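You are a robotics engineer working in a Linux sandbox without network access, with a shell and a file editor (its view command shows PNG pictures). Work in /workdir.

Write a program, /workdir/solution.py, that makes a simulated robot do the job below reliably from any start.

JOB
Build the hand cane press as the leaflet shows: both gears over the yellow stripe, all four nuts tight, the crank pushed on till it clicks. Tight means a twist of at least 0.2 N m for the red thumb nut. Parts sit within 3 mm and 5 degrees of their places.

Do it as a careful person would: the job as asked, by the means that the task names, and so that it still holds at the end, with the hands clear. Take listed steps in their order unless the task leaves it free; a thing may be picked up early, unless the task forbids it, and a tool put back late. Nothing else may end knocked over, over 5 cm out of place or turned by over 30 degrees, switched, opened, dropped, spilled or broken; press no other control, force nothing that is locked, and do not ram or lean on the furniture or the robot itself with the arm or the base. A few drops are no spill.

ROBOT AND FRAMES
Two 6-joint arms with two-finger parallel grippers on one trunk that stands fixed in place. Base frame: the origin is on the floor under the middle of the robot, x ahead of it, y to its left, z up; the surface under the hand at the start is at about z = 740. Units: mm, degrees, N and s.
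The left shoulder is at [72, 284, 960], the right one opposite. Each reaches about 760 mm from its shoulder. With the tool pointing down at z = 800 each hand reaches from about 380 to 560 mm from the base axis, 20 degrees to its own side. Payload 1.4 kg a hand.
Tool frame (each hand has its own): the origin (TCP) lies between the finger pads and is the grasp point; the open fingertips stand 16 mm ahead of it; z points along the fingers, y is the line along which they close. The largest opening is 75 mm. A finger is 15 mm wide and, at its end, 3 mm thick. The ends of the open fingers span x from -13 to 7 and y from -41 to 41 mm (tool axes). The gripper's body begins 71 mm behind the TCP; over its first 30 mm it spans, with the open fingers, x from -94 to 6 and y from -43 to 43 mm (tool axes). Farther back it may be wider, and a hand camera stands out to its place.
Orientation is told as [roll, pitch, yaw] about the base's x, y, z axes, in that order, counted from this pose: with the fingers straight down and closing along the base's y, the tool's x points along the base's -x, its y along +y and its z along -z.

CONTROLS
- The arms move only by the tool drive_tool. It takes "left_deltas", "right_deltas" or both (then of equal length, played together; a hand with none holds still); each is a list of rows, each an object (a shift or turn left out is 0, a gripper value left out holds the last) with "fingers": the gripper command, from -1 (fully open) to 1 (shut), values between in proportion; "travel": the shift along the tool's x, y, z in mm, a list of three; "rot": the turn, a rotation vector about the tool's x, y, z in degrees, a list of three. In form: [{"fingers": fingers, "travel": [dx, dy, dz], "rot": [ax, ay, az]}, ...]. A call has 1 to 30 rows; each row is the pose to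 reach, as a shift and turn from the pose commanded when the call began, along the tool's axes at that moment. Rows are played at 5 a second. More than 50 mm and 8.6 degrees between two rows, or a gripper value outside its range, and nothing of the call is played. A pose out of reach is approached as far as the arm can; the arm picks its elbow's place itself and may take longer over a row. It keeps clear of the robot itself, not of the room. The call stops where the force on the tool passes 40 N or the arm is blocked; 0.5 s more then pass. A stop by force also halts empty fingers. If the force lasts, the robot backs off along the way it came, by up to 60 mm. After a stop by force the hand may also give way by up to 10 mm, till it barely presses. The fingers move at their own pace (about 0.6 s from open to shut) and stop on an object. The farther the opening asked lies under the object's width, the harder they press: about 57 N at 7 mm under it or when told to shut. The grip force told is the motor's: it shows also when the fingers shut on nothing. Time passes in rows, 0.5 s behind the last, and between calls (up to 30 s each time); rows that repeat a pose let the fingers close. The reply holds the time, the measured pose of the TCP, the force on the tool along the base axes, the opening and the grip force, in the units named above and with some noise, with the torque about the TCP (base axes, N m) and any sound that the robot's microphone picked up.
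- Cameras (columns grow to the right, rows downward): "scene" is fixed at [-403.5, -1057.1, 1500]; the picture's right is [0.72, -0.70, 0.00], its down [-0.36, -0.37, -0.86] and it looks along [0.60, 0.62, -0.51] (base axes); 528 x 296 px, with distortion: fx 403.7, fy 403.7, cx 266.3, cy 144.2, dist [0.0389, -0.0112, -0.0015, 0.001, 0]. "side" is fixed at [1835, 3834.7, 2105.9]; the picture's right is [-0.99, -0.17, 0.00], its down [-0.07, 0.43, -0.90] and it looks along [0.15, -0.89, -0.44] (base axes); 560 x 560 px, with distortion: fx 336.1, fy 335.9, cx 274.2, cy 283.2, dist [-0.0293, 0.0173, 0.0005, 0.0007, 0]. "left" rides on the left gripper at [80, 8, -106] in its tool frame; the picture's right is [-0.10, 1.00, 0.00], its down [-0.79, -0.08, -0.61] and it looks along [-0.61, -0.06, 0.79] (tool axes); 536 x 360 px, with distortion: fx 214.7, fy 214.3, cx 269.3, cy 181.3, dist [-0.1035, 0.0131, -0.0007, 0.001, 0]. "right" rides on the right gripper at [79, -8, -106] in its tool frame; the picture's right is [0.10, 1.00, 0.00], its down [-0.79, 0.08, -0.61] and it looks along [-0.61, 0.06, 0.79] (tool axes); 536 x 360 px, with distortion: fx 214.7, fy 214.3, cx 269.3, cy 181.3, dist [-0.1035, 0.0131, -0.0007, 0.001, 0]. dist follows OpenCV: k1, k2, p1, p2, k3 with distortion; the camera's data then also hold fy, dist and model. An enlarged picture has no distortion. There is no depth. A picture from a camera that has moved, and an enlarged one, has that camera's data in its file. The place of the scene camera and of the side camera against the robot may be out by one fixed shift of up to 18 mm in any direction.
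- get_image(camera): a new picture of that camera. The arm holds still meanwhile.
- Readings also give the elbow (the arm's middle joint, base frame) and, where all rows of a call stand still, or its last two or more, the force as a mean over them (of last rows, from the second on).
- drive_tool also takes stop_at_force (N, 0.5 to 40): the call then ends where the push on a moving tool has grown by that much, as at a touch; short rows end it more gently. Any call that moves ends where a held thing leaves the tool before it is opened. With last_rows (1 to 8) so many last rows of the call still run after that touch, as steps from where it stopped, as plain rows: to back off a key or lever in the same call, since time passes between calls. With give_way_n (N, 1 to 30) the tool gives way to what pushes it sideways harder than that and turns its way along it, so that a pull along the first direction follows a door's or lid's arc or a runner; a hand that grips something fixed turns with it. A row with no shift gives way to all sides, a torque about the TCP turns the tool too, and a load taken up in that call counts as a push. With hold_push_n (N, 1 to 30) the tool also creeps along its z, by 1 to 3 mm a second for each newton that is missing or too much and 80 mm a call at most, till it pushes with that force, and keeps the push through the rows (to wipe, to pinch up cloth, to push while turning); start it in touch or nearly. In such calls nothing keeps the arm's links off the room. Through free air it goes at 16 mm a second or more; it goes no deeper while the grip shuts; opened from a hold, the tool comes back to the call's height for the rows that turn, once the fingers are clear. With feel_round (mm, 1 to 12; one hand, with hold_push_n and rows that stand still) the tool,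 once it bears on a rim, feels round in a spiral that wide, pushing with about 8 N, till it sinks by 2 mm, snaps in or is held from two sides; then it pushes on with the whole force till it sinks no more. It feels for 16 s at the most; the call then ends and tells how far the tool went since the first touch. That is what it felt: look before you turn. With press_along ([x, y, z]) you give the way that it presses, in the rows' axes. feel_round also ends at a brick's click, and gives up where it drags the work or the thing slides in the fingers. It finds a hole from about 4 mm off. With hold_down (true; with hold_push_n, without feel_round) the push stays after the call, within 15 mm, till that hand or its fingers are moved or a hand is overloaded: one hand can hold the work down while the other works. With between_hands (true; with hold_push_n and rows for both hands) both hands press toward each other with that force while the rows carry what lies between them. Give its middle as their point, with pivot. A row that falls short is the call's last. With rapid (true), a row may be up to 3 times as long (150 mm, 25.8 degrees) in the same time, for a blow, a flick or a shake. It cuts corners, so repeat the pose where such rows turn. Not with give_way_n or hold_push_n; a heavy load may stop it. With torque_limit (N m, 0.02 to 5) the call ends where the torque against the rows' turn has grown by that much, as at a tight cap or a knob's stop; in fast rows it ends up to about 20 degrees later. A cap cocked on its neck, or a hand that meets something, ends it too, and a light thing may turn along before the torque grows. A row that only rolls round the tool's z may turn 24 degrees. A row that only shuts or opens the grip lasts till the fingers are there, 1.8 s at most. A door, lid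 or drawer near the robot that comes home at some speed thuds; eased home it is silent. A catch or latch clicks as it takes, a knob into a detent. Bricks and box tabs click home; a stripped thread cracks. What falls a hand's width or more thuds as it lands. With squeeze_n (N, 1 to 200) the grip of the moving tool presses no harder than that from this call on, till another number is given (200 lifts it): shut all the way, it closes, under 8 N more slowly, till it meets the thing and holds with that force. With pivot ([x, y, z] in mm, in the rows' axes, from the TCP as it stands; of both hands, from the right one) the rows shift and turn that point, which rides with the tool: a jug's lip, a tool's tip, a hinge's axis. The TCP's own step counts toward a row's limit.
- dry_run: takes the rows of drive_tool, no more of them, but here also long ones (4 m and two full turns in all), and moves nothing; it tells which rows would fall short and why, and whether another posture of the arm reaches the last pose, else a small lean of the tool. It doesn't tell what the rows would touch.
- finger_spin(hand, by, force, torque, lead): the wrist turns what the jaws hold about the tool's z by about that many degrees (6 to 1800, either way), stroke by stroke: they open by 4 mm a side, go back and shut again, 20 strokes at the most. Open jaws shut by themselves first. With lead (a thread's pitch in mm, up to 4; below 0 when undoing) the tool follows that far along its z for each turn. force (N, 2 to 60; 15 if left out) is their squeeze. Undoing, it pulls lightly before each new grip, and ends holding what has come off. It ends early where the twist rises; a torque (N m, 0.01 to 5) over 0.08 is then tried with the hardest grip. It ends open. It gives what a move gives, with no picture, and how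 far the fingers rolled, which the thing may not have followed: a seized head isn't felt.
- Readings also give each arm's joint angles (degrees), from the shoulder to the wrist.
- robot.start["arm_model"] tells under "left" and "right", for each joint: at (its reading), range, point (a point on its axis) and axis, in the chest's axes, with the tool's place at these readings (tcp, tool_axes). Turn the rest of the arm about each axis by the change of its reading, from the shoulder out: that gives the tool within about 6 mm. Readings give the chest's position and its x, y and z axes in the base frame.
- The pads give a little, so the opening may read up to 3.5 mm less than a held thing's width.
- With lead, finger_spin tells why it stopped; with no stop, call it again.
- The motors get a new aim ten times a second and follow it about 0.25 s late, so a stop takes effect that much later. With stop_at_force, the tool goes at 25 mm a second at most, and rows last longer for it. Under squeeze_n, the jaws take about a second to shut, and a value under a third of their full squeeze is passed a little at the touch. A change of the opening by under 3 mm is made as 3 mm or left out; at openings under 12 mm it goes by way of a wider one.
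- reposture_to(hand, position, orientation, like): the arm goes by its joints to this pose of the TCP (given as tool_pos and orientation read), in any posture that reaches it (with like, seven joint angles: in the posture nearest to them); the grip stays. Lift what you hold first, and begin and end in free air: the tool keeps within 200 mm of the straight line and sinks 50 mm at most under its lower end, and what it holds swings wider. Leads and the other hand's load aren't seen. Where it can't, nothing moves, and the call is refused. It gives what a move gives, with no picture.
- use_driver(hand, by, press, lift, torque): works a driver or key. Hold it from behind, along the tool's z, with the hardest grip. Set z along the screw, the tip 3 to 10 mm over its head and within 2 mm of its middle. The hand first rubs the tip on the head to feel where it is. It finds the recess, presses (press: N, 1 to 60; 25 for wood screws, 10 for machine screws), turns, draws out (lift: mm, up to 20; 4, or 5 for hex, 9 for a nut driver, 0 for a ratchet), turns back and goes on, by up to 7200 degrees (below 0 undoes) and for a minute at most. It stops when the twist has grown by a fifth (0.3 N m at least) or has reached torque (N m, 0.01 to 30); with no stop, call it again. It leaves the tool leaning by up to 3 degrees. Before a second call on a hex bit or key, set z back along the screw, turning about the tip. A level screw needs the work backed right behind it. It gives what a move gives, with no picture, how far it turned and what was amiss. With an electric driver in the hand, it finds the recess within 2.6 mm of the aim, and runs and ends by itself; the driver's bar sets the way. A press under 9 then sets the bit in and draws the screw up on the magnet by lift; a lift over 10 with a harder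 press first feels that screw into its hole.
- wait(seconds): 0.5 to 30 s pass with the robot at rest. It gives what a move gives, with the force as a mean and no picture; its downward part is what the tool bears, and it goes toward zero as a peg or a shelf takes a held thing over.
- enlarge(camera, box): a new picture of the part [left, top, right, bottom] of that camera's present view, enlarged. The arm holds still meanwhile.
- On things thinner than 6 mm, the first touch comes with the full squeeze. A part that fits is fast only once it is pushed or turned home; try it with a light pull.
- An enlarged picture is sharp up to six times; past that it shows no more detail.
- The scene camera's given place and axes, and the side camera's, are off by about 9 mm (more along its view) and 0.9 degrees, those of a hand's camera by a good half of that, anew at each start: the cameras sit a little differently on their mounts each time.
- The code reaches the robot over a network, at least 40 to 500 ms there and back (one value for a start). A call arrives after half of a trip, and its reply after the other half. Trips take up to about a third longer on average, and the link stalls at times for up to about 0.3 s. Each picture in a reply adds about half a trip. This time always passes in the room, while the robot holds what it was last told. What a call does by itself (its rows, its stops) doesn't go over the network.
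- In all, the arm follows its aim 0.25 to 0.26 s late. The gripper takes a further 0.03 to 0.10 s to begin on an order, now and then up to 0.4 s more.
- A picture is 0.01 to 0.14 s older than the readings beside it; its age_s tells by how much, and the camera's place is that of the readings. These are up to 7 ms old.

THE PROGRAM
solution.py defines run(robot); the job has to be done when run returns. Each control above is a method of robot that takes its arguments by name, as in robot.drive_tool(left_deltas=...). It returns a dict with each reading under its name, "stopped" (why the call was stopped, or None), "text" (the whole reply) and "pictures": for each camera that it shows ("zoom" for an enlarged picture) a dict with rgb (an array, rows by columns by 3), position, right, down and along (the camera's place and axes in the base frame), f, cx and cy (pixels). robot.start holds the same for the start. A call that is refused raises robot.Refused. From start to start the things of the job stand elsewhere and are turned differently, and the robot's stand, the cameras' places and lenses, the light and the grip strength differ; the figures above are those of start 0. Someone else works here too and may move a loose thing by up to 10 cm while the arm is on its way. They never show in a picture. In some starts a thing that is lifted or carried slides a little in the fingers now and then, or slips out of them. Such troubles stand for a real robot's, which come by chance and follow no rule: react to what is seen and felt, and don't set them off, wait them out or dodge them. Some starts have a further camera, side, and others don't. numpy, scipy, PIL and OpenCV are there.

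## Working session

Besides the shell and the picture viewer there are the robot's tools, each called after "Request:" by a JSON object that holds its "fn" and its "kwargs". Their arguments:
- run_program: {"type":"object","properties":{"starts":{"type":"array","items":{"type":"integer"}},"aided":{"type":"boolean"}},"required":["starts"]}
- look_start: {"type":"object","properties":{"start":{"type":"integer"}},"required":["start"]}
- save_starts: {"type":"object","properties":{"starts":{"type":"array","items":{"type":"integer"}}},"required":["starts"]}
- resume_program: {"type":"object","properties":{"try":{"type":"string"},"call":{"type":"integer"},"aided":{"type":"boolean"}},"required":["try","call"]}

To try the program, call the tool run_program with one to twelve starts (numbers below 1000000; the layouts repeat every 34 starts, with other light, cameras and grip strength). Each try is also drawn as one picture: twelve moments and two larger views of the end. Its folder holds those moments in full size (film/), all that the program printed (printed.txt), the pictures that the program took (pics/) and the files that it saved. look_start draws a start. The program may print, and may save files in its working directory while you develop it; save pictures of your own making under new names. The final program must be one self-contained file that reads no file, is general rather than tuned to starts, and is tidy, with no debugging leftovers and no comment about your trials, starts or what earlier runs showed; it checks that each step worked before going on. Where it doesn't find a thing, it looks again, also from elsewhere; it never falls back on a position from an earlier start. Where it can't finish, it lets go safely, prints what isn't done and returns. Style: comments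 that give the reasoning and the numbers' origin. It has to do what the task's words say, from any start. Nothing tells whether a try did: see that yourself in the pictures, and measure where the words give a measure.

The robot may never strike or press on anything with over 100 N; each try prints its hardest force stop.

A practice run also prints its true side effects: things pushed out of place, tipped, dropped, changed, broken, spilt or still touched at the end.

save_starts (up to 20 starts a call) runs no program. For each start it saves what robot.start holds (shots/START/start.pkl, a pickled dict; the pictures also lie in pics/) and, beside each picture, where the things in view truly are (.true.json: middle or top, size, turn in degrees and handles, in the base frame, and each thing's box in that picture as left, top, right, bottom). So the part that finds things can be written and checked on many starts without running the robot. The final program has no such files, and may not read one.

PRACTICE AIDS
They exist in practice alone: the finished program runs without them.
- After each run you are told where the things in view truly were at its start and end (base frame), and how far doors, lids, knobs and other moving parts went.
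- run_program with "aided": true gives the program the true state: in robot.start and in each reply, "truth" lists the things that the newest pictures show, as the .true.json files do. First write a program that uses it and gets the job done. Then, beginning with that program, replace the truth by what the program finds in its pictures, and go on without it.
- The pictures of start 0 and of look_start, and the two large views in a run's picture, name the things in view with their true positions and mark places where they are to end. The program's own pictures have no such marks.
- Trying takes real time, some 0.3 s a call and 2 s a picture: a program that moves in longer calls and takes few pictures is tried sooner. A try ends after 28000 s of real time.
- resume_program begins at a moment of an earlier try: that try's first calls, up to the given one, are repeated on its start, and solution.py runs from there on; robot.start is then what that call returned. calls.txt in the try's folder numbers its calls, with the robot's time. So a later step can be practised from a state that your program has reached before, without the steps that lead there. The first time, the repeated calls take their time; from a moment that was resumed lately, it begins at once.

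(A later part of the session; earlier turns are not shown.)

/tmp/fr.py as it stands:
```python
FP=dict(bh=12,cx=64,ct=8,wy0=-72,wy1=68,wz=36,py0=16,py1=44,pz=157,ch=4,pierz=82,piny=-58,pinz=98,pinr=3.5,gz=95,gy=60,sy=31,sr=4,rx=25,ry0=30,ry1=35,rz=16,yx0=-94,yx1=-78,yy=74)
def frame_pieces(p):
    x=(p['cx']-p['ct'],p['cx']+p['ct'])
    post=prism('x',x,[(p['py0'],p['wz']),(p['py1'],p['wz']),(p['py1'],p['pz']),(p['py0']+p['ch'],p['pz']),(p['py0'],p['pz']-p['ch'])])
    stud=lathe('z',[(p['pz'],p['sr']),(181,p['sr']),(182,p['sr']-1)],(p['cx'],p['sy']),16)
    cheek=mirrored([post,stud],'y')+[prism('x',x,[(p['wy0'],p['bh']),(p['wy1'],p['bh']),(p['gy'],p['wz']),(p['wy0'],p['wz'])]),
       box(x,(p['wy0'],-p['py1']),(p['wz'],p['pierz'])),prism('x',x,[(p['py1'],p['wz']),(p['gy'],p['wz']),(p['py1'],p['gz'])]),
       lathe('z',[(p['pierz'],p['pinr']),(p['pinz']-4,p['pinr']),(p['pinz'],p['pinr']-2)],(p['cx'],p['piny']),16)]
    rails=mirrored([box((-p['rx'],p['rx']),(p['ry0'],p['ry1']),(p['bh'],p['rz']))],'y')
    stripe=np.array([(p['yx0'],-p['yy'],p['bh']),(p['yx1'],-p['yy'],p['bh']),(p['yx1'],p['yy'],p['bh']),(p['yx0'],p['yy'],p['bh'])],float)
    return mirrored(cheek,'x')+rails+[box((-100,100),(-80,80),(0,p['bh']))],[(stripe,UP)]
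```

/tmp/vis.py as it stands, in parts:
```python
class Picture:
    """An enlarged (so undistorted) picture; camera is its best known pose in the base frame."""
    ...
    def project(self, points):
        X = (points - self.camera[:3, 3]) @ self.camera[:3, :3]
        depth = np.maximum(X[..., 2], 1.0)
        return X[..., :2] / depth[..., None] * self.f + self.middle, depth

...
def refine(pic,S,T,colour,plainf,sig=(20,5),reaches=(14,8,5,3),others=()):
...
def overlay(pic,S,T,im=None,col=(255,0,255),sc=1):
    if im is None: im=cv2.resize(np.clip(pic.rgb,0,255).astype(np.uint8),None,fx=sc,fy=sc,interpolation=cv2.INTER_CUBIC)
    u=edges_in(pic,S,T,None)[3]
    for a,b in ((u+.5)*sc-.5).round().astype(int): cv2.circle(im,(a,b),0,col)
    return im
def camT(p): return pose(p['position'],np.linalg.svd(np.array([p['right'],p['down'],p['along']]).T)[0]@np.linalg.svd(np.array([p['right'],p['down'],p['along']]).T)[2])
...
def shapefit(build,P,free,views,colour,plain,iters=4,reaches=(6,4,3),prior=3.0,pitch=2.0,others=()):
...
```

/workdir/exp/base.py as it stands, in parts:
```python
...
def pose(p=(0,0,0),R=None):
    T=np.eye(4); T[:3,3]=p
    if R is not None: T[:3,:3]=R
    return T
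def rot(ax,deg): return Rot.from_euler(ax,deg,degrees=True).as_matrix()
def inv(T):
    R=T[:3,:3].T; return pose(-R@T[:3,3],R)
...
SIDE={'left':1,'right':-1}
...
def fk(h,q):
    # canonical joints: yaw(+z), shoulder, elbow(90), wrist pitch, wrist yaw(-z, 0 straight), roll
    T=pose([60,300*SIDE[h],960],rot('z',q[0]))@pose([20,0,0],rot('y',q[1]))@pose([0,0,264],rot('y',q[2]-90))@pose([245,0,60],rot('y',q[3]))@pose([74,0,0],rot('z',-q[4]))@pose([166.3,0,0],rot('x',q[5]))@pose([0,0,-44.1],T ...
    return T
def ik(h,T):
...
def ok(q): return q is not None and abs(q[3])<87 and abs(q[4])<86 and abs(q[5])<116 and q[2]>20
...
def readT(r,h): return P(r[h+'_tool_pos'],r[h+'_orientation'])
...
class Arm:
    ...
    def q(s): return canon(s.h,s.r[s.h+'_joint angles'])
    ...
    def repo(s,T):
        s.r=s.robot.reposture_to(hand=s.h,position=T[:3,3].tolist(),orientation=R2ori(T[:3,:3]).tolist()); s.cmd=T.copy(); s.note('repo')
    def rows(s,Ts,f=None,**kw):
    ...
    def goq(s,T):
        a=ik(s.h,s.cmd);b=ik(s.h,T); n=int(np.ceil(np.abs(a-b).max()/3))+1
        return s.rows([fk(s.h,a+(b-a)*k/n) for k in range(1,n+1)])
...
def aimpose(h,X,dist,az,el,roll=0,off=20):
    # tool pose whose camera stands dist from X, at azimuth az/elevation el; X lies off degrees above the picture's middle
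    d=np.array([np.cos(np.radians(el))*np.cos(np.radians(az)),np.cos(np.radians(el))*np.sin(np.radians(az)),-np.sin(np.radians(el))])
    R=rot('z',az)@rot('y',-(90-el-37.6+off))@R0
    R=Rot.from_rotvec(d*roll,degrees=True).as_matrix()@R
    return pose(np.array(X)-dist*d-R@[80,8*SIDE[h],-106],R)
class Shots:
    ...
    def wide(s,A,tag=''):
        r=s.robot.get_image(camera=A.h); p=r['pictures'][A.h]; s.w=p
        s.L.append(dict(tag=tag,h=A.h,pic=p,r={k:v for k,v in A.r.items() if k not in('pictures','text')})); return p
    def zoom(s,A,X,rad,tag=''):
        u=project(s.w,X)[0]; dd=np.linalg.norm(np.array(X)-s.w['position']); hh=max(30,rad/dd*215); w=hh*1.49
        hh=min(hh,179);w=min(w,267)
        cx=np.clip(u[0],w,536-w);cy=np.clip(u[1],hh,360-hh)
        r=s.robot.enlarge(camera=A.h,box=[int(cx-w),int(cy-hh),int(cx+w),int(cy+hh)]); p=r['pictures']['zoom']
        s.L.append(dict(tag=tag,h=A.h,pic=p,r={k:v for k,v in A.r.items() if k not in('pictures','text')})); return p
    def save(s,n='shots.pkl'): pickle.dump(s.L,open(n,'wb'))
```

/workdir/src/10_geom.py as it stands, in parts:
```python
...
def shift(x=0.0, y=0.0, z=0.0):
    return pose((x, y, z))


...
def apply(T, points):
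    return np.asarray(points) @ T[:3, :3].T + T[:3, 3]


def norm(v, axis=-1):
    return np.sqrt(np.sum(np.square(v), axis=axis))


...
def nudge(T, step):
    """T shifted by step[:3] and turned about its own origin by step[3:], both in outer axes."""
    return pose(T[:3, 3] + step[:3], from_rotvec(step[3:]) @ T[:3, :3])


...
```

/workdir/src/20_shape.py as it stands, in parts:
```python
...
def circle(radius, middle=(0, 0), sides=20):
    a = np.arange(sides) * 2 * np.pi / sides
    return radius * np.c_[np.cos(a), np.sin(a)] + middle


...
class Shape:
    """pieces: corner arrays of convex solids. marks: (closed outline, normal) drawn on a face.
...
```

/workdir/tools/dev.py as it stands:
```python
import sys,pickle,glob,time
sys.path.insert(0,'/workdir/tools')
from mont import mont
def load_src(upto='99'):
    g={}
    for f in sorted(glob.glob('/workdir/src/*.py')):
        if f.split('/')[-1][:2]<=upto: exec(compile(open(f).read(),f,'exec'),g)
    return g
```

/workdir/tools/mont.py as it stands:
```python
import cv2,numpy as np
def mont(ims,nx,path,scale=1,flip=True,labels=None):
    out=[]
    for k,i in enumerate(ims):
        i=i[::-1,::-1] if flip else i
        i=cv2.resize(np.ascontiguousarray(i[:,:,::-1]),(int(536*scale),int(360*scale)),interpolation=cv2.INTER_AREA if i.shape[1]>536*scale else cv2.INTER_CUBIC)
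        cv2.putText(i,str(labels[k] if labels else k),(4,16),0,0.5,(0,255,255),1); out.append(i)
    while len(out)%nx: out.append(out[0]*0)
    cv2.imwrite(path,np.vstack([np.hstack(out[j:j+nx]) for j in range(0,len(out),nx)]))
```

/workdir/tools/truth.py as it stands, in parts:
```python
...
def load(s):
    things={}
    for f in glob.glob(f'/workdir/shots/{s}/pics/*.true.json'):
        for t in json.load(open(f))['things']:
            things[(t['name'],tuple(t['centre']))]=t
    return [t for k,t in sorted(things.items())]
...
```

View /workdir/view/a.png

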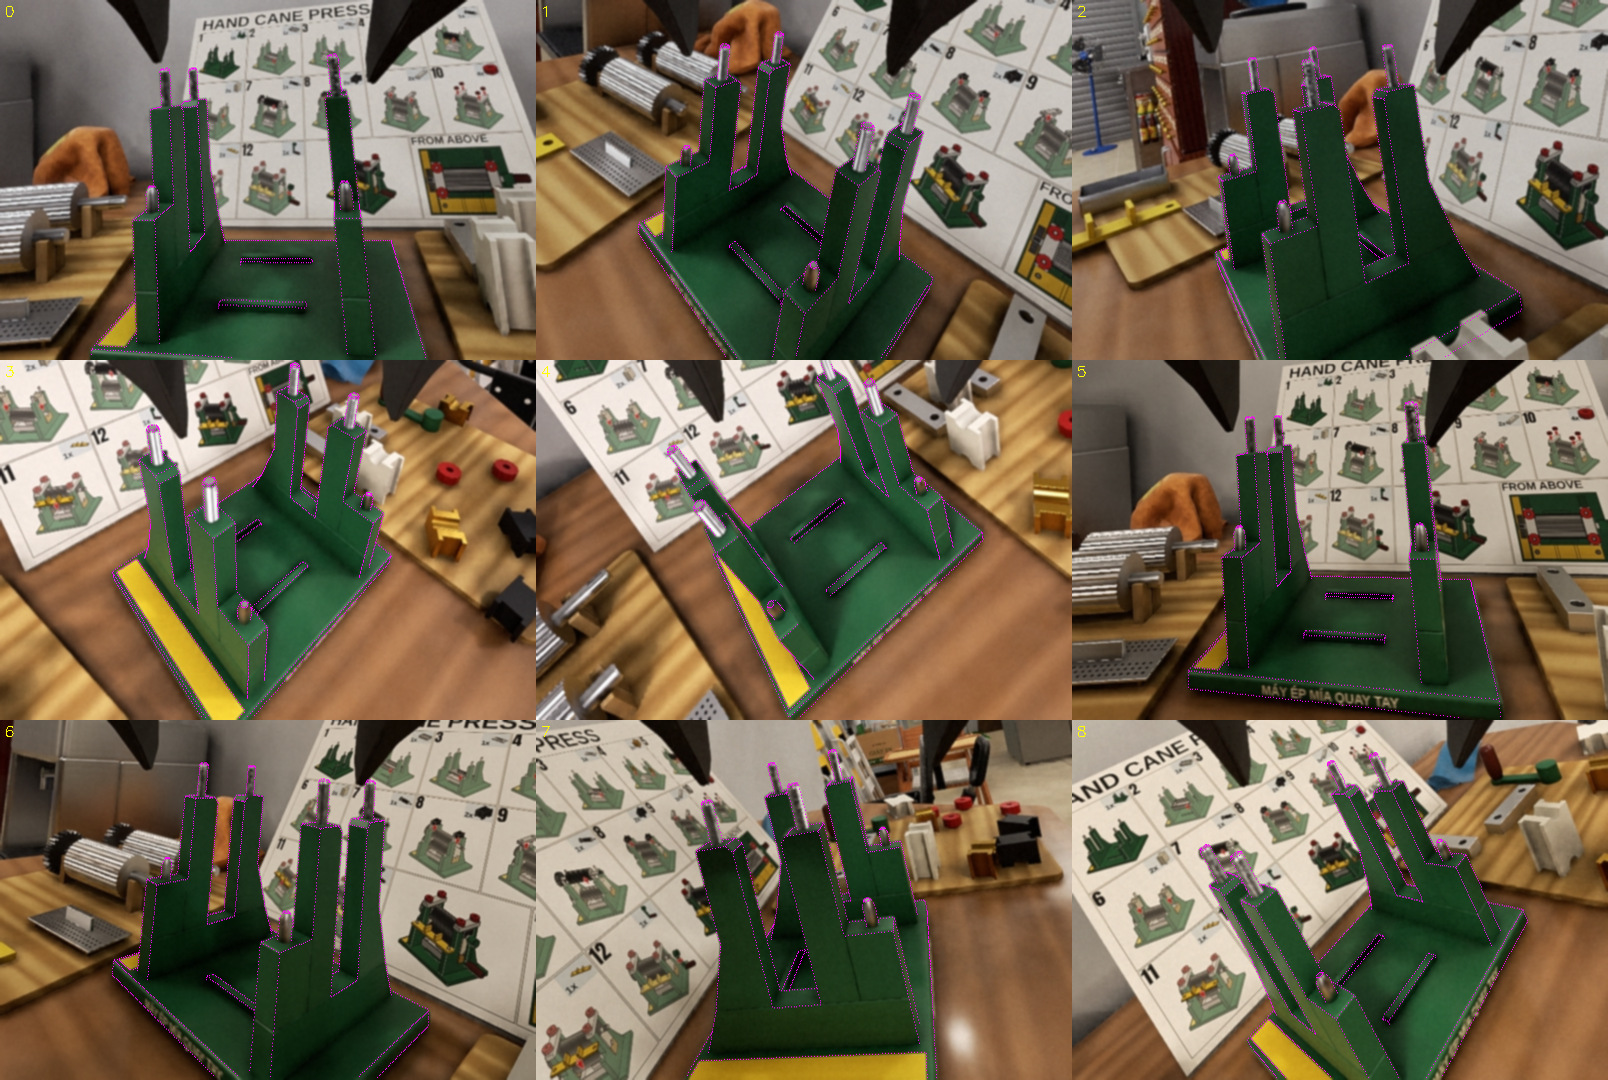

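```bash
cd /workdir; export OPENBLAS_NUM_THREADS=1; sed -i "s/\[box((-100,100),(-80,80),(0,p\['bh'\]))\]/[box((-p['bx'],p['bx']),(-p['by'],p['by']),(p['b0'],p['bh']))]/; s/(181,p\['sr'\]),(182,p\['sr'\]-1)/(p['sz']-p['sc'],p['sr']),(p['sz'],p['sr']-p['sc2'])/; s/(p\['pinz'\]-4,p\['pinr'\]),(p\['pinz'\],p\['pinr'\]-2)/(p['pinz']-p['pc'],p['pinr']),(p['pinz'],p['pinr']-p['pc2'])/" /tmp/fr.py; cat > /tmp/a.py <<'E'
sys_=__import__('sys'); sys_.path.insert(0,'/workdir/tools')
from dev import *
globals().update(load_src('20')); exec(open('/tmp/fr.py').read()); exec(open('/tmp/vis.py').read())
np.set_printoptions(precision=2,suppress=True,linewidth=200)
FP,Ts,meta,sc=pickle.load(open('/tmp/frfit.pkl','rb')); FP.update(bx=99.7,by=79.7,b0=0.3,sz=182,sc=1.5,sc2=1,pc=5,pc2=2,cx=65,pz=152)
plain=lambda p:(p[:,2]<152.5)&~((p[:,0]<-75)&(p[:,0]>-98)&(abs(p[:,1])<78))&~((p[:,2]>85.5)&(p[:,1]<-50))
LL={r:pickle.load(open(f'/workdir/runs/{r}/shots.pkl','rb')) for r in ('009_start11','009_start1')}
views=[]
for (run,i),T in zip(meta,Ts):
    for j in (0,1,2,3):
        if j and i%2: continue
        p=LL[run][i+j]['pic']; views.append([Picture(p,camT(p)),T,(),])
free=[k for k in FP if k not in('cx','pz')]
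for rr in ((8,5),(5,3)):
    S,sc=shapefit(frame_pieces,FP,free,views,'green',plain,reaches=rr,iters=3)
pickle.dump((FP,[v[1] for v in views if v[0].f<480],meta,sc),open('/tmp/frfit2.pkl','wb'))
vv=[v for v in views if v[0].f>500]
mont([overlay(v[0],S,v[1]) for v in vv[::7][:6]],3,'/workdir/view/a.png')
E
time python3 /tmp/a.py
cat > /tmp/b.py <<'E'
sys_=__import__('sys'); sys_.path.insert(0,'/workdir/tools'); sys_.path.insert(0,'/workdir/exp')
from dev import *
import base
from scipy.optimize import least_squares
globals().update(load_src('20')); exec(open('/tmp/fr.py').read()); exec(open('/tmp/vis.py').read())
np.set_printoptions(precision=2,suppress=True,linewidth=200)
FP=pickle.load(open('/tmp/frfit2.pkl','rb'))[0]
_,Ts,meta,sc=pickle.load(open('/tmp/frfit.pkl','rb'))
S=Shape(*frame_pieces(FP))
plain=lambda p:(p[:,2]<152.5)&~((p[:,0]<-75)&(p[:,0]>-98)&(abs(p[:,1])<78))&~((p[:,2]>85.5)&(p[:,1]<-50))
LL={r:pickle.load(open(f'/workdir/runs/{r}/shots.pkl','rb')) for r in ('009_start11','009_start1')}
D=[]
for (run,i),T in zip(meta,Ts):
    s=LL[run][i]; pic=Picture(s['pic'],camT(s['pic'])); T,_,info=refine(pic,S,T,'green',plain(S.points),reaches=(5,3,3))
    h=s['h']; Tr=base.readT(s['r'],h)
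    D.append((run,h,base.ik(h,Tr),inv(Tr)@pic.camera,inv(pic.camera)@T,s['r'][h+'_contact_force'],s['r'][h+'_ft_torque']))
pickle.dump(D,open('/tmp/cal.pkl','wb'))
print(D[0][3],D[5][3],D[-1][3])
E
python3 /tmp/b.py
```

```text
bh=11.77(0.07) ct=7.79(0.01) wy0=-72.55(0.04) wy1=72.60(0.15) wz=41.40(0.08) py0=16.58(0.02) py1=42.24(0.03) ch=4.51(0.04) pierz=84.77(0.05) piny=-59.73(0.05) pinz=101.84(0.06) pinr=3.98(0.03) gz=87.23(0.26) gy=58.51(0.09) sy=30.40(0.03) sr=3.78(0.01) rx=30.64(0.09) ry0=28.08(0.04) ry1=34.45(0.04) rz=15.01(0.07) yx0=-97.52(0.05) yx1=-78.58(0.05) yy=76.22(0.08) bx=100.50(0.04) by=79.33(0.03) b0=0.13(0.08) sz=180.92(0.04) sc=0.65(0.06) sc2=0.72(0.04) pc=4.23(0.24) pc2=1.93(0.05) | score 0.703
bh=11.74(0.05) ct=7.80(0.01) wy0=-72.60(0.03) wy1=72.56(0.12) wz=41.33(0.06) py0=16.63(0.02) py1=42.26(0.02) ch=4.59(0.04) pierz=84.70(0.04) piny=-59.74(0.04) pinz=101.88(0.05) pinr=4.03(0.03) gz=87.18(0.21) gy=58.53(0.07) sy=30.42(0.02) sr=3.84(0.01) rx=30.60(0.08) ry0=28.12(0.04) ry1=34.42(0.04) rz=14.93(0.06) yx0=-97.57(0.04) yx1=-78.63(0.04) yy=76.26(0.07) bx=100.59(0.03) by=79.34(0.03) b0=-0.03(0.07) sz=180.92(0.03) sc=0.64(0.05) sc2=0.73(0.04) pc=4.33(0.19) pc2=1.97(0.04) | score 0.668
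[[   0.1    -0.79   -0.61   81.4 ]
 [   1.      0.08    0.06   -7.91]
 [  -0.     -0.61    0.79 -106.76]
 [   0.      0.      0.      1.  ]] [[   0.1    -0.79   -0.61   81.77]
 [   0.99    0.08    0.06   -7.55]
 [  -0.     -0.61    0.79 -106.34]
 [   0.      0.      0.      1.  ]] [[  -0.1    -0.79   -0.61   79.64]
 [   1.     -0.08   -0.06    8.43]
 [   0.     -0.61    0.79 -106.12]
 [   0.      0.      0.      1.  ]]
real	0m10.842s
user	0m9.634s
sys	0m1.185s
```

View /workdir/view/a.png

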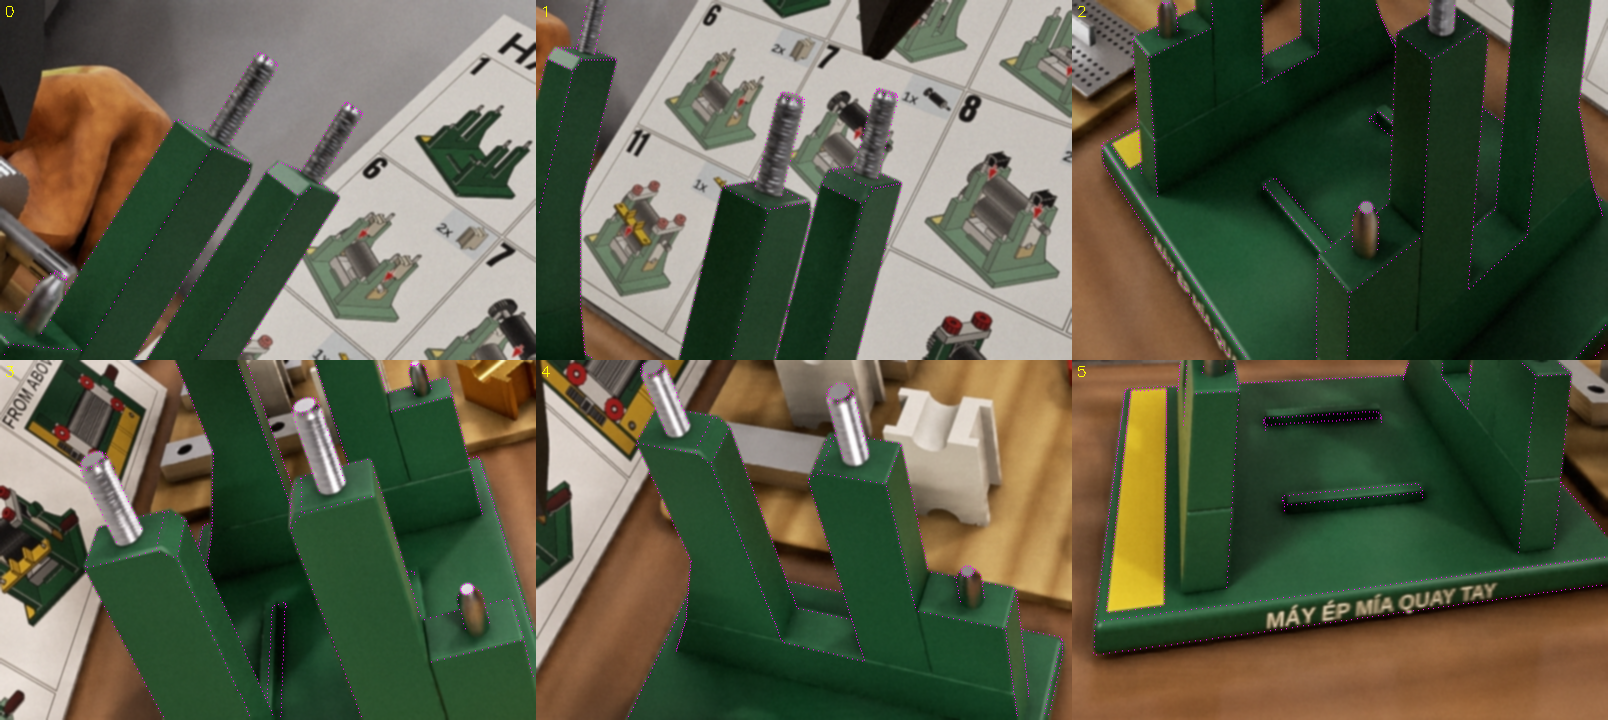

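```bash
cd /workdir; export OPENBLAS_NUM_THREADS=1; cat > /tmp/a.py <<'E'
sys_=__import__('sys'); sys_.path.insert(0,'/workdir/tools')
from dev import *
globals().update(load_src('20')); exec(open('/tmp/fr.py').read()); exec(open('/tmp/vis.py').read())
np.set_printoptions(precision=2,suppress=True,linewidth=200)
FP=pickle.load(open('/tmp/frfit2.pkl','rb'))[0]
_,Ts,meta,sc=pickle.load(open('/tmp/frfit.pkl','rb'))
plain=lambda p:(p[:,2]<152.5)&~((p[:,0]<-75)&(p[:,0]>-98)&(abs(p[:,1])<78))&~((p[:,2]>85.5)&(p[:,1]<-50))
LL={r:pickle.load(open(f'/workdir/runs/{r}/shots.pkl','rb')) for r in ('009_start11','009_start1')}
free=[k for k in FP if k not in('cx',)]
P=FP;build=frame_pieces
S=Shape(*build(P)); pl=plain(S.points)
dC=[]
for n in free:
    pc,mk=build({**P,n:P[n]+1e-3}); dC.append((np.vstack(list(pc)+[m for m,_ in mk])-S.corners)/1e-3)
dC=np.array(dC); nf=len(free); N=nf+4*5; A=np.eye(N)/9; b=np.zeros(N)
cams={}
for (run,i),T in zip(meta,Ts):
  for j in (0,1,2,3):
    s=LL[run][i+j]; p=s['pic']; pic=Picture(p,camT(p)); c=cams.setdefault((run,s['h']),len(cams))
    T2,sc,info=refine(pic,S,T,'green',pl,reaches=(8,5,3,3))
    if info is None or sc<0.4: continue
    k,J,J6,r,w,H=info
    dX=(dC[:,S.ends[k,0]]*(1-S.part[k])+dC[:,S.ends[k,1]]*S.part[k])@T2[:3,:3].T
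    X=apply(T2,S.points[k]); u,d=pic.project(X); x=(u-pic.middle)/pic.f; n=(J@pic.camera[:3,:3])[:,:2]*d[:,None]/pic.f
    Jp=np.zeros((len(k),N)); Jp[:,:nf]=(dX*J).sum(2).T
    Jp[:,nf+5*c:nf+5*c+5]=np.c_[n*x*0.01,n/215,(n*x).sum(1)*(x*x).sum(1)*0.01]*pic.f
    Hi=np.linalg.inv(H+np.eye(6)*1e-3); B=(Jp.T*w)@J6
    A+=(Jp.T*w)@Jp-B@Hi@B.T; b+=(Jp.T*w)@r-B@Hi@((J6.T*w)@r)
d=np.linalg.solve(A,b); sd=np.sqrt(np.diag(np.linalg.inv(A)))
print(' '.join(f'{n}={P[n]+x:.2f}' for n,x in zip(free,d)))
print(cams,'fx% fy% cx cy k1%'); print(d[nf:].reshape(4,5)); print(sd[nf:].reshape(4,5))
E
python3 /tmp/a.py
cat > /tmp/c.py <<'E'
sys_=__import__('sys'); sys_.path.insert(0,'/workdir/tools'); sys_.path.insert(0,'/workdir/exp')
from dev import *
import base
from scipy.optimize import least_squares
globals().update(load_src('20'))
np.set_printoptions(precision=2,suppress=True,linewidth=200)
D=pickle.load(open('/tmp/cal.pkl','rb'))
def jac(h,q):
    T=base.fk(h,q); return np.array([gap(T,base.fk(h,q+np.eye(6)[j]*.01))/.01 for j in range(6)]).T
def torque(h,q):
    # gravity moments: links 1.5kg/1kg, hand 1.2kg
    def V(q):
        T1=pose([0,0,0],rot('z',q[0]))@pose([20,0,0],rot('y',q[1])); T2=T1@pose([0,0,264],rot('y',q[2]-90)); T3=T2@pose([245,0,60],rot('y',q[3])); T=base.fk(h,q)
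        return 9.81e-3*(1.4*apply(T1,[0,0,132])[2]+1.0*apply(T2,[120,0,50])[2]+.8*apply(T3,[60,0,30])[2]+.9*apply(T,[-35,0,-110])[2])
    return -np.array([(V(q+np.eye(6)[j]*.01)-V(q))/np.radians(.01) for j in range(6)])
for run,F0 in (('009_start11',pose([497,181,740],rot('z',-89))),('009_start1',pose([613,40,740],rot('z',-90)))):
  for h in('right','left'):
    d=[x for x in D if x[0]==run and x[1]==h]
    tq=[torque(h,x[2]) for x in d]
    for mode in ('off','off+mount','off+mount+grav'):
      def res(p):
        M=nudge(np.eye(4),p[6:12]*('mount' in mode)); o=[]
        for x,t in zip(d,tq):
            Fw=base.fk(h,x[2]+p[:6]+p[12:18]*t*('grav' in mode))@M@x[3]@x[4]@shift(0,0,90)
            o.append(gap(F0@shift(0,0,90),Fw)*[1,1,1,4,4,4])
        return np.r_[np.ravel(o),p[:6]/3,p[6:9]/4,p[9:12]/.5,p[12:]/1]
      r=least_squares(res,np.zeros(18)); e=r.fun[:6*len(d)].reshape(-1,6)/[1,1,1,4,4,4]
      print(run,h,mode,'rms',np.sqrt((e**2).mean(0)),'p',r.x[:6],r.x[6:12],r.x[12:])
    print('raw',np.sqrt((res(np.zeros(18))[:6*len(d)].reshape(-1,6)**2).mean(0))/[1,1,1,4,4,4], 'tq',np.mean(tq,0),np.std(tq,0))
E
python3 /tmp/c.py
```

```text
bh=11.70 ct=7.82 wy0=-72.72 wy1=72.68 wz=41.47 py0=16.63 py1=42.29 pz=152.13 ch=4.60 pierz=84.87 piny=-59.78 pinz=102.04 pinr=4.04 gz=87.28 gy=58.58 sy=30.41 sr=3.86 rx=30.63 ry0=28.19 ry1=34.46 rz=14.90 yx0=-97.69 yx1=-78.75 yy=76.46 bx=100.72 by=79.54 b0=-0.11 sz=181.01 sc=0.67 sc2=0.76 pc=4.28 pc2=1.96
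{('009_start11', 'right'): 0, ('009_start11', 'left'): 1, ('009_start1', 'right'): 2, ('009_start1', 'left'): 3} fx% fy% cx cy k1%
[[-0.44 -0.25  0.6  -0.32 -0.46]
 [-0.19 -0.15 -0.43  0.17 -0.48]
 [-0.2  -0.08  0.5  -0.33 -0.38]
 [-0.25 -0.07 -0.52  0.3  -0.64]]
[[0.14 0.16 0.15 0.47 0.18]
 [0.12 0.14 0.15 0.46 0.19]
 [0.14 0.16 0.15 0.5  0.19]
 [0.13 0.15 0.13 0.53 0.19]]
009_start11 right off rms [3.77 3.36 3.32 0.49 0.5  0.59] p [ 1.42 -1.29  1.67 -1.43  2.9  -2.31] [0. 0. 0. 0. 0. 0.] [0. 0. 0. 0. 0. 0.]
009_start11 right off+mount rms [2.09 1.53 1.43 0.18 0.26 0.24] p [ 0.71  0.68 -0.27 -0.9   2.13 -2.59] [ 2.57  6.56 -9.49  0.92 -0.82 -0.15] [0. 0. 0. 0. 0. 0.]
009_start11 right off+mount+grav rms [2.08 1.48 1.1  0.13 0.21 0.25] p [ 0.8   0.5   3.58 -1.36  2.32 -2.53] [  2.89   6.24 -10.05   0.79  -0.74  -0.15] [ 0.    0.03 -0.61  0.32 -0.51 -0.3 ]
raw [4.34 5.8  9.15 1.9  3.75 1.17] tq [-0.   10.14  6.34  1.07 -0.04  0.  ] [0.   1.61 0.2  0.22 0.15 0.02]
009_start11 left off rms [2.59 3.24 3.74 0.28 0.62 0.25] p [ 1.03  1.76 -1.29  3.04  0.82  1.95] [0. 0. 0. 0. 0. 0.] [0. 0. 0. 0. 0. 0.]
009_start11 left off+mount rms [1.88 1.94 3.78 0.4  0.39 0.13] p [ 0.59  1.21 -1.18  3.41  0.59  1.55] [-1.08  5.18  3.27  0.38 -0.07 -0.02] [0. 0. 0. 0. 0. 0.]
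009_start11 left off+mount+grav rms [1.08 1.23 1.52 0.27 0.46 0.13] p [ 0.51  3.84 -5.87  4.84  0.39  1.48] [ 0.52  4.9   3.7   0.49 -0.27 -0.02] [ 0.   -0.23  0.56 -1.05 -1.39  0.27]
raw [13.45  9.11 12.27  1.44  3.45  1.08] tq [-0.    7.36  5.99  0.68 -0.03 -0.  ] [0.   2.11 0.29 0.21 0.13 0.01]
009_start1 right off rms [3.77 7.28 2.05 0.23 0.39 0.19] p [-0.11 -2.59  2.88 -0.4  -1.24 -2.91] [0. 0. 0. 0. 0. 0.] [0. 0. 0. 0. 0. 0.]
009_start1 right off+mount rms [0.94 1.33 0.67 0.13 0.28 0.2 ] p [-0.37  0.18  0.15 -0.16 -1.08 -3.01] [  4.7    3.29 -13.77  -0.37  -0.33  -0.12] [0. 0. 0. 0. 0. 0.]
009_start1 right off+mount+grav rms [0.92 1.29 0.69 0.12 0.26 0.19] p [-0.37  0.29  0.39 -0.3  -1.07 -3.  ] [  4.94   3.33 -14.54  -0.38  -0.27  -0.12] [-0.    0.01 -0.06  0.05 -0.55 -0.03]
raw [12.95  5.11  6.29  1.24  0.99  2.69] tq [ 0.   10.27  6.36  1.08 -0.    0.  ] [0.   1.5  0.13 0.19 0.18 0.02]
009_start1 left off rms [3.38 4.61 2.96 0.33 0.66 0.22] p [-1.01 -2.83  3.26 -2.5  -1.56 -3.53] [0. 0. 0. 0. 0. 0.] [0. 0. 0. 0. 0. 0.]
009_start1 left off+mount rms [1.78 1.47 2.22 0.26 0.41 0.23] p [-0.84 -0.5   1.02 -2.1  -1.23 -3.32] [ 6.44 -0.94 -9.77 -0.43 -0.96 -0.08] [0. 0. 0. 0. 0. 0.]
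009_start1 left off+mount+grav rms [1.58 1.26 1.54 0.22 0.37 0.25] p [-0.69 -2.78 -2.15 -1.78 -0.99 -3.17] [ 6.06 -1.63 -6.84 -0.6  -0.88 -0.07] [ 0.    0.16  0.59 -0.24  1.51  0.4 ]
raw [ 4.54  4.26 11.51  2.21  2.14  2.66] tq [-0.    9.8   6.23  1.01  0.02 -0.01] [0.   1.75 0.37 0.17 0.14 0.02]
```

```bash
cd /workdir; cat > exp/e3.py <<'E'
def run(robot):
    tr=robot.start['truth']
    F=np.array([t for t in tr if 'frame' in t['name']][0]['centre'])
    S=Shots(robot); rng=np.random.default_rng(2)
    AA={h:Arm(robot,h) for h in SIDE}
    def zoombox(A,b,tag):
        r=robot.enlarge(camera=A.h,box=b); S.L.append(dict(tag=tag,h=A.h,pic=r['pictures']['zoom'],r={k:v for k,v in A.r.items() if k not in('pictures','text')}))
    for h in('right','left'):
        A=AA[h]; sg=SIDE[h]
        A.repo(P([400,sg*380,1020],[0,-55,0]))
        for f in (-1,-0.4,0.3,1,-1):
            A.rows([A.cmd]*3,f=f); print(f,A.r[h+'_opening'],A.r[h+'_finger_force'])
            zoombox(A,[0,0,536,360],'fing_w'); zoombox(A,[150,100,390,260],'fing')
        mine=[t for t in tr if 'frame' not in t['name'] and sg*(t['centre'][1]-F[1])>0]
        if h=='right': mine.append(dict(name='crank',centre=[F[0]+10,F[1]-340,770],size=[110,30,60]))
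        C=np.mean([t['centre'] for t in mine],0)
        poses=[]
        while len(poses)<12:
            az=rng.uniform(-75,75); el=rng.uniform(15,80)
            T=aimpose(h,C+np.r_[rng.normal(0,50,2),0],rng.uniform(200,330),az,el,rng.uniform(-30,30))
            if not ok(ik(h,T)): continue
            d=T[:3,3]-F; cam=(T@[80,0,-106,1])[:3]
            if T[2,3]<860 or cam[2]<870 or (max(abs(d[0]),abs(d[1]))<190 and T[2,3]<985) or T[0,3]<300 or (sg*(cam[1]-F[1])<170 and cam[2]<985): continue
            poses.append((az,T))
        poses.sort(key=lambda a:a[0])
        for az,T in poses:
            A.goq(T); w=S.wide(A,'w'); zoombox(A,[60,0,476,280],'wz')
            for t in mine:
                u=project(w,t['centre'])[0]
                if 60<u[0]<476 and 15<u[1]<200 and np.dot(np.array(t['centre'])-w['position'],w['along'])>60:
                    S.zoom(A,t['centre'],np.linalg.norm(t['size'])/2*.75+22,t['name']); S.L[-1]['true']=t
        A.repo(P([300,sg*400,1000],[0,-10,0]))
    # the right gripper, seen by the left camera
    R,Lf=AA['right'],AA['left']
    for o,dz in (([0,-45,0],0),([0,-45,60],0),([0,-45,-40],0),([60,-45,0],0),([0,-85,70],0)):
        T=P([400,-70,1060],o)
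        if not ok(ik('right',T)): print('no',o); continue
        R.goq(T); X=(R.T()@[-10,0,-60,1])[:3]
        T2=aimpose('left',X,300,-75,15,0)
        if not ok(ik('left',T2)): print('no2',ik('left',T2)); continue
        Lf.goq(T2); S.wide(Lf,'gw'); S.zoom(Lf,X,130,'grip')
    S.save()
E
cat exp/base.py exp/e3.py > solution.py; python3 - <<'E'
import sys; sys.path.insert(0,'/workdir/exp')
from base import *
for o in ([0,-45,0],[0,-45,60],[0,-45,-40],[60,-45,0],[0,-85,70]):
    T=P([400,-70,1060],o); X=(T@[-10,0,-60,1])[:3]; T2=aimpose('left',X,300,-75,15,0); print(ik('right',T),ik('left',T2),T2[:3,3])
E
```

```text
[42.21  6.59 86.67 50.21 28.36 32.67] [-25.47  -4.95  71.34  68.19  39.86  32.27] [ 316.19   79.94 1197.43]
[ 27.6    4.01  90.18  45.64 -22.26 -24.17] [-29.57   0.61  66.65  65.08  36.88  28.68] [ 333.86   49.32 1197.43]
[46.2  31.55 49.44 95.22 44.87 84.64] [-19.93  -3.98  69.55  72.59  43.69  37.65] [ 324.46  102.67 1197.43]
[ 15.39  -1.89 113.61  10.06 -47.83  16.23] [-32.85   0.12  73.33  57.33  34.43  26.  ] [ 337.4    27.98 1176.22]
[ 15.31  -7.12 132.38 -26.66 -54.38  -7.01] [-34.05  -2.24  79.16  53.34  33.52  25.06] [ 331.4    24.6  1163.12]
```

Request:
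{"fn": "run_program", "kwargs": {"starts": [1,16], "aided": true}}

```text
start 1: the program ran to its end; ended at 170 s after 274 calls; force stops 0; side effects: none; picture: runs/010_start1/film.png
truly, at the start (base frame, mm): short-shafted roller middle [599.0, 307.0, 780.0], turned -110.0 degrees; hand press frame middle [613.0, 40.0, 831.0], turned -90.0 degrees; long-shafted roller middle [690.0, 313.0, 780.0], turned -113.0 degrees; juice pan middle [420.0, 380.0, 761.0], turned 0.0 degrees; pulp strainer middle [536.0, 214.0, 758.0], turned -78.0 degrees; feed plate middle [447.0, 267.0, 760.0], turned -78.0 degrees; brass bearing block middle [467.0, -116.0, 762.0], turned 163.0 degrees; white spacer block middle [530.0, -131.0, 775.0], turned -8.0 degrees; black top block middle [431.0, -130.0, 761.0], turned -90.0 degrees; clamp bridge middle [664.0, -130.0, 755.0], turned -90.0 degrees; brass bearing block middle [525.0, -271.0, 762.0], turned 9.0 degrees; white spacer block middle [570.0, -401.0, 753.0], turned 157.0 degrees; black top block middle [415.0, -189.0, 761.0], turned 50.0 degrees; clamp bridge middle [613.0, -211.0, 755.0], turned -4.0 degrees; red thumb nut middle [407.0, -278.0, 756.0], turned -156.0 degrees; red thumb nut middle [489.0, -267.0, 756.0], turned -90.0 degrees
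truly, at the end (base frame, mm): short-shafted roller middle [599.0, 307.0, 780.0], turned -110.0 degrees; hand press frame middle [613.0, 40.0, 831.0], turned -90.0 degrees; long-shafted roller middle [690.0, 313.0, 780.0], turned -113.0 degrees; juice pan middle [420.0, 380.0, 761.0], turned 0.0 degrees; pulp strainer middle [536.0, 214.0, 758.0], turned -78.0 degrees; feed plate middle [447.0, 267.0, 760.0], turned -78.0 degrees; brass bearing block middle [467.0, -116.0, 762.0], turned 163.0 degrees; white spacer block middle [530.0, -131.0, 775.0], turned -8.0 degrees; black top block middle [431.0, -130.0, 761.0], turned -90.0 degrees; clamp bridge middle [664.0, -130.0, 755.0], turned -90.0 degrees; brass bearing block middle [525.0, -271.0, 762.0], turned 9.0 degrees; white spacer block middle [570.0, -401.0, 753.0], turned 157.0 degrees; black top block middle [415.0, -189.0, 761.0], turned 50.0 degrees; clamp bridge middle [613.0, -211.0, 755.0], turned -4.0 degrees; red thumb nut middle [407.0, -278.0, 756.0], turned -156.0 degrees; red thumb nut middle [489.0, -267.0, 756.0], turned -90.0 degrees
-1 74.9 0.0
-0.4 53.0 0.0
0.3 26.1 0.1
1 0.0 44.2
-1 74.5 0.1
-1 74.9 0.0
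-0.4 53.0 0.1
0.3 26.1 0.1
1 0.0 43.7
-1 74.5 0.1
no [0, -45, -40]

start 16: the program ran to its end; ended at 145 s after 285 calls; force stops 0; side effects: none; picture: runs/010_start16/film.png
truly, at the start (base frame, mm): short-shafted roller middle [549.0, 357.0, 780.0], turned -118.0 degrees; hand press frame middle [563.0, 90.0, 831.0], turned -90.0 degrees; long-shafted roller middle [640.0, 363.0, 780.0], turned -121.0 degrees; juice pan middle [458.0, 395.0, 761.0], turned -78.0 degrees; pulp strainer middle [486.0, 264.0, 758.0], turned -78.0 degrees; feed plate middle [397.0, 317.0, 760.0], turned -78.0 degrees; brass bearing block middle [422.0, -66.0, 762.0], turned -165.0 degrees; white spacer block middle [531.0, -80.0, 775.0], turned -90.0 degrees; black top block middle [381.0, -80.0, 761.0], turned -90.0 degrees; clamp bridge middle [614.0, -80.0, 755.0], turned -90.0 degrees; brass bearing block middle [456.0, -155.0, 762.0], turned -90.0 degrees; white spacer block middle [531.0, -155.0, 775.0], turned -90.0 degrees; black top block middle [381.0, -155.0, 761.0], turned -90.0 degrees; clamp bridge middle [614.0, -155.0, 755.0], turned -90.0 degrees; red thumb nut middle [381.0, -217.0, 756.0], turned -90.0 degrees; red thumb nut middle [474.0, -41.0, 756.0], turned 83.0 degrees
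truly, at the end (base frame, mm): short-shafted roller middle [549.0, 357.0, 780.0], turned -118.0 degrees; hand press frame middle [563.0, 90.0, 831.0], turned -90.0 degrees; long-shafted roller middle [640.0, 363.0, 780.0], turned -121.0 degrees; juice pan middle [458.0, 395.0, 761.0], turned -78.0 degrees; pulp strainer middle [486.0, 264.0, 758.0], turned -78.0 degrees; feed plate middle [397.0, 317.0, 760.0], turned -78.0 degrees; white spacer block middle [531.0, -80.0, 775.0], turned -90.0 degrees; clamp bridge middle [614.0, -80.0, 755.0], turned -90.0 degrees; brass bearing block middle [456.0, -155.0, 762.0], turned -90.0 degrees; white spacer block middle [531.0, -155.0, 775.0], turned -90.0 degrees; black top block middle [381.0, -155.0, 761.0], turned -90.0 degrees; clamp bridge middle [614.0, -155.0, 755.0], turned -90.0 degrees; red thumb nut middle [381.0, -217.0, 756.0], turned -90.0 degrees; red thumb nut middle [372.0, -279.0, 756.0], turned 104.0 degrees; red thumb nut middle [481.0, -212.0, 756.0], turned -120.0 degrees; press crank middle [556.0, -269.0, 760.0], turned -10.0 degrees
-1 74.9 0.0
-0.4 52.8 0.1
0.3 25.8 0.1
1 0.0 43.7
-1 74.9 0.1
-1 74.9 0.1
-0.4 52.8 0.1
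0.3 25.8 0.0
1 0.0 44.2
-1 74.9 0.0
no [0, -45, -40]
```

```bash
cd /workdir; export OPENBLAS_NUM_THREADS=1; cp /tmp/vis.py /tmp/fr.py tools/; python3 - <<'E'
import sys,pickle; sys.path.insert(0,'/workdir/tools')
from mont import *
import collections
L=pickle.load(open('/workdir/runs/010_start1/shots.pkl','rb'))
print(collections.Counter(s['tag'] for s in L))
idx=[i for i,s in enumerate(L) if s['tag'] in('fing_w','fing') and s['h']=='right']
idx=[idx[k] for k in (0,1,3,6,7)]+[i for i,s in enumerate(L) if s['tag']=='grip']
mont([L[i]['pic']['rgb'] for i in idx],3,'/workdir/view/a.png',labels=idx,flip=False)
print([(i,L[i]['pic']['rgb'].shape,L[i]['pic']['f'],L[i]['pic']['cx'],L[i]['pic']['cy']) for i in idx])
E
```

```text
Counter({'w': 24, 'wz': 24, 'clamp bridge': 23, 'brass bearing block': 22, 'white spacer block': 21, 'black top block': 16, 'red thumb nut': 14, 'crank': 12, 'pulp strainer': 12, 'fing_w': 10, 'fing': 10, 'short-shafted roller': 10, 'feed plate': 9, 'long-shafted roller': 8, 'juice pan': 5, 'gw': 4, 'grip': 4})
[(0, (357, 536, 3), 168.9, 270.5, 179.0), (1, (357, 536, 3), 454.8, 266.8, 181.3), (3, (357, 536, 3), 454.8, 266.8, 181.3), (6, (357, 536, 3), 168.9, 270.5, 179.0), (7, (357, 536, 3), 454.8, 266.8, 181.3), (221, (357, 536, 3), 371.1, 258.0, 315.2), (223, (357, 536, 3), 370.3, 249.5, 330.4), (225, (357, 536, 3), 367.5, 252.7, 334.3), (227, (357, 536, 3), 366.8, 254.9, 328.9)]
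```

View /workdir/view/a.png

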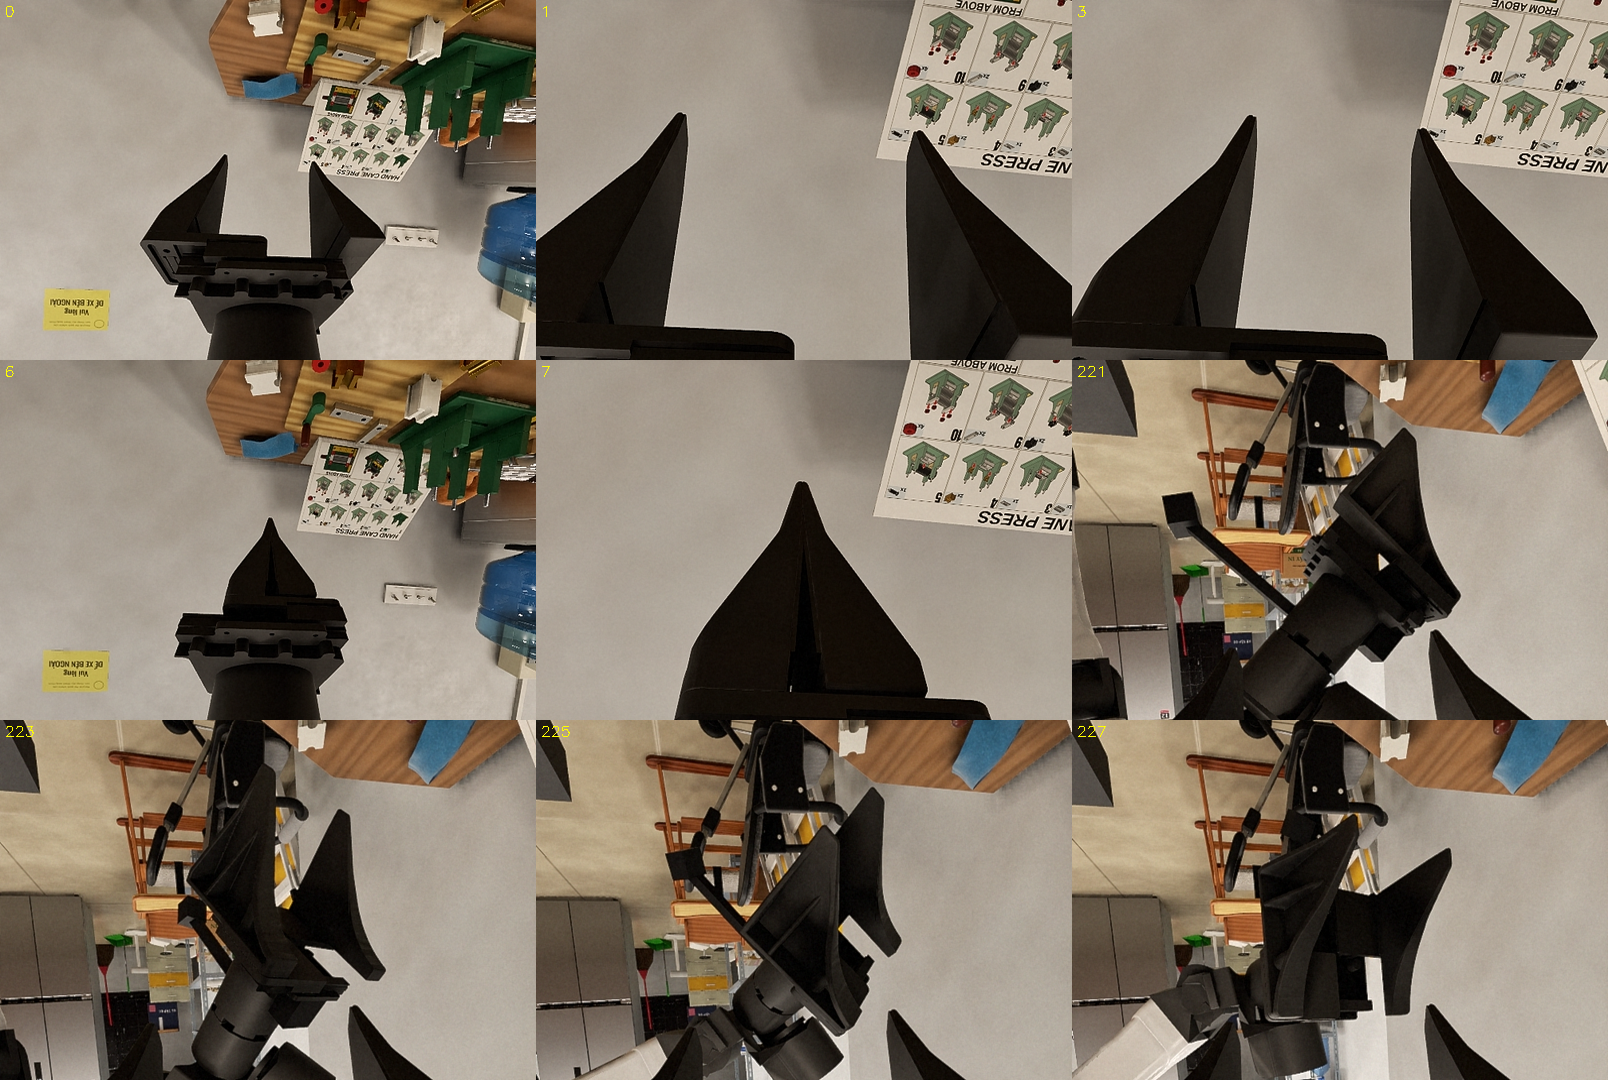

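```bash
cd /workdir; export OPENBLAS_NUM_THREADS=1; cat > /tmp/a.py <<'E'
sys_=__import__('sys'); sys_.path.insert(0,'/workdir/tools'); sys_.path.insert(0,'/workdir/exp')
from dev import *
import base
globals().update(load_src('20')); exec(open('/workdir/tools/vis.py').read())
L=pickle.load(open('/workdir/runs/010_start1/shots.pkl','rb'))
ims=[]
for i in (221,223,225,227):
    s=L[i]; p=s['pic']; pic=Picture(p,camT(p)); T=base.readT(s['r'],'right')
    im=(255*np.clip(p['rgb']/140,0,1)**0.55).astype(np.uint8); sc=2
    im=cv2.resize(im,None,fx=sc,fy=sc,interpolation=cv2.INTER_CUBIC)
    ys=[37.5,-37.5]; eye=apply(inv(T),pic.camera[:3,3]); print(i,eye.round())
    if i==221:
      y=37.5*np.sign(eye[1])
      for x in range(-100,101,20):
        for z in range(-160,21,20):
            u=(pic.project(apply(T,[x,y,z]))[0]*sc).astype(int); cv2.circle(im,tuple(u),2,(255,0,255) if (x,z)!=(0,0) else (0,255,0),-1)
    ims.append(im[:,170:950,::-1])
cv2.imwrite('/workdir/view/a.png',np.vstack([np.hstack(ims[:2]),np.hstack(ims[2:])]))
E
python3 /tmp/a.py
```

```text
221 [  -9.  282. -165.]
223 [-209.  210.   29.]
225 [-14. 239. 126.]
227 [-107.  167.  171.]
```

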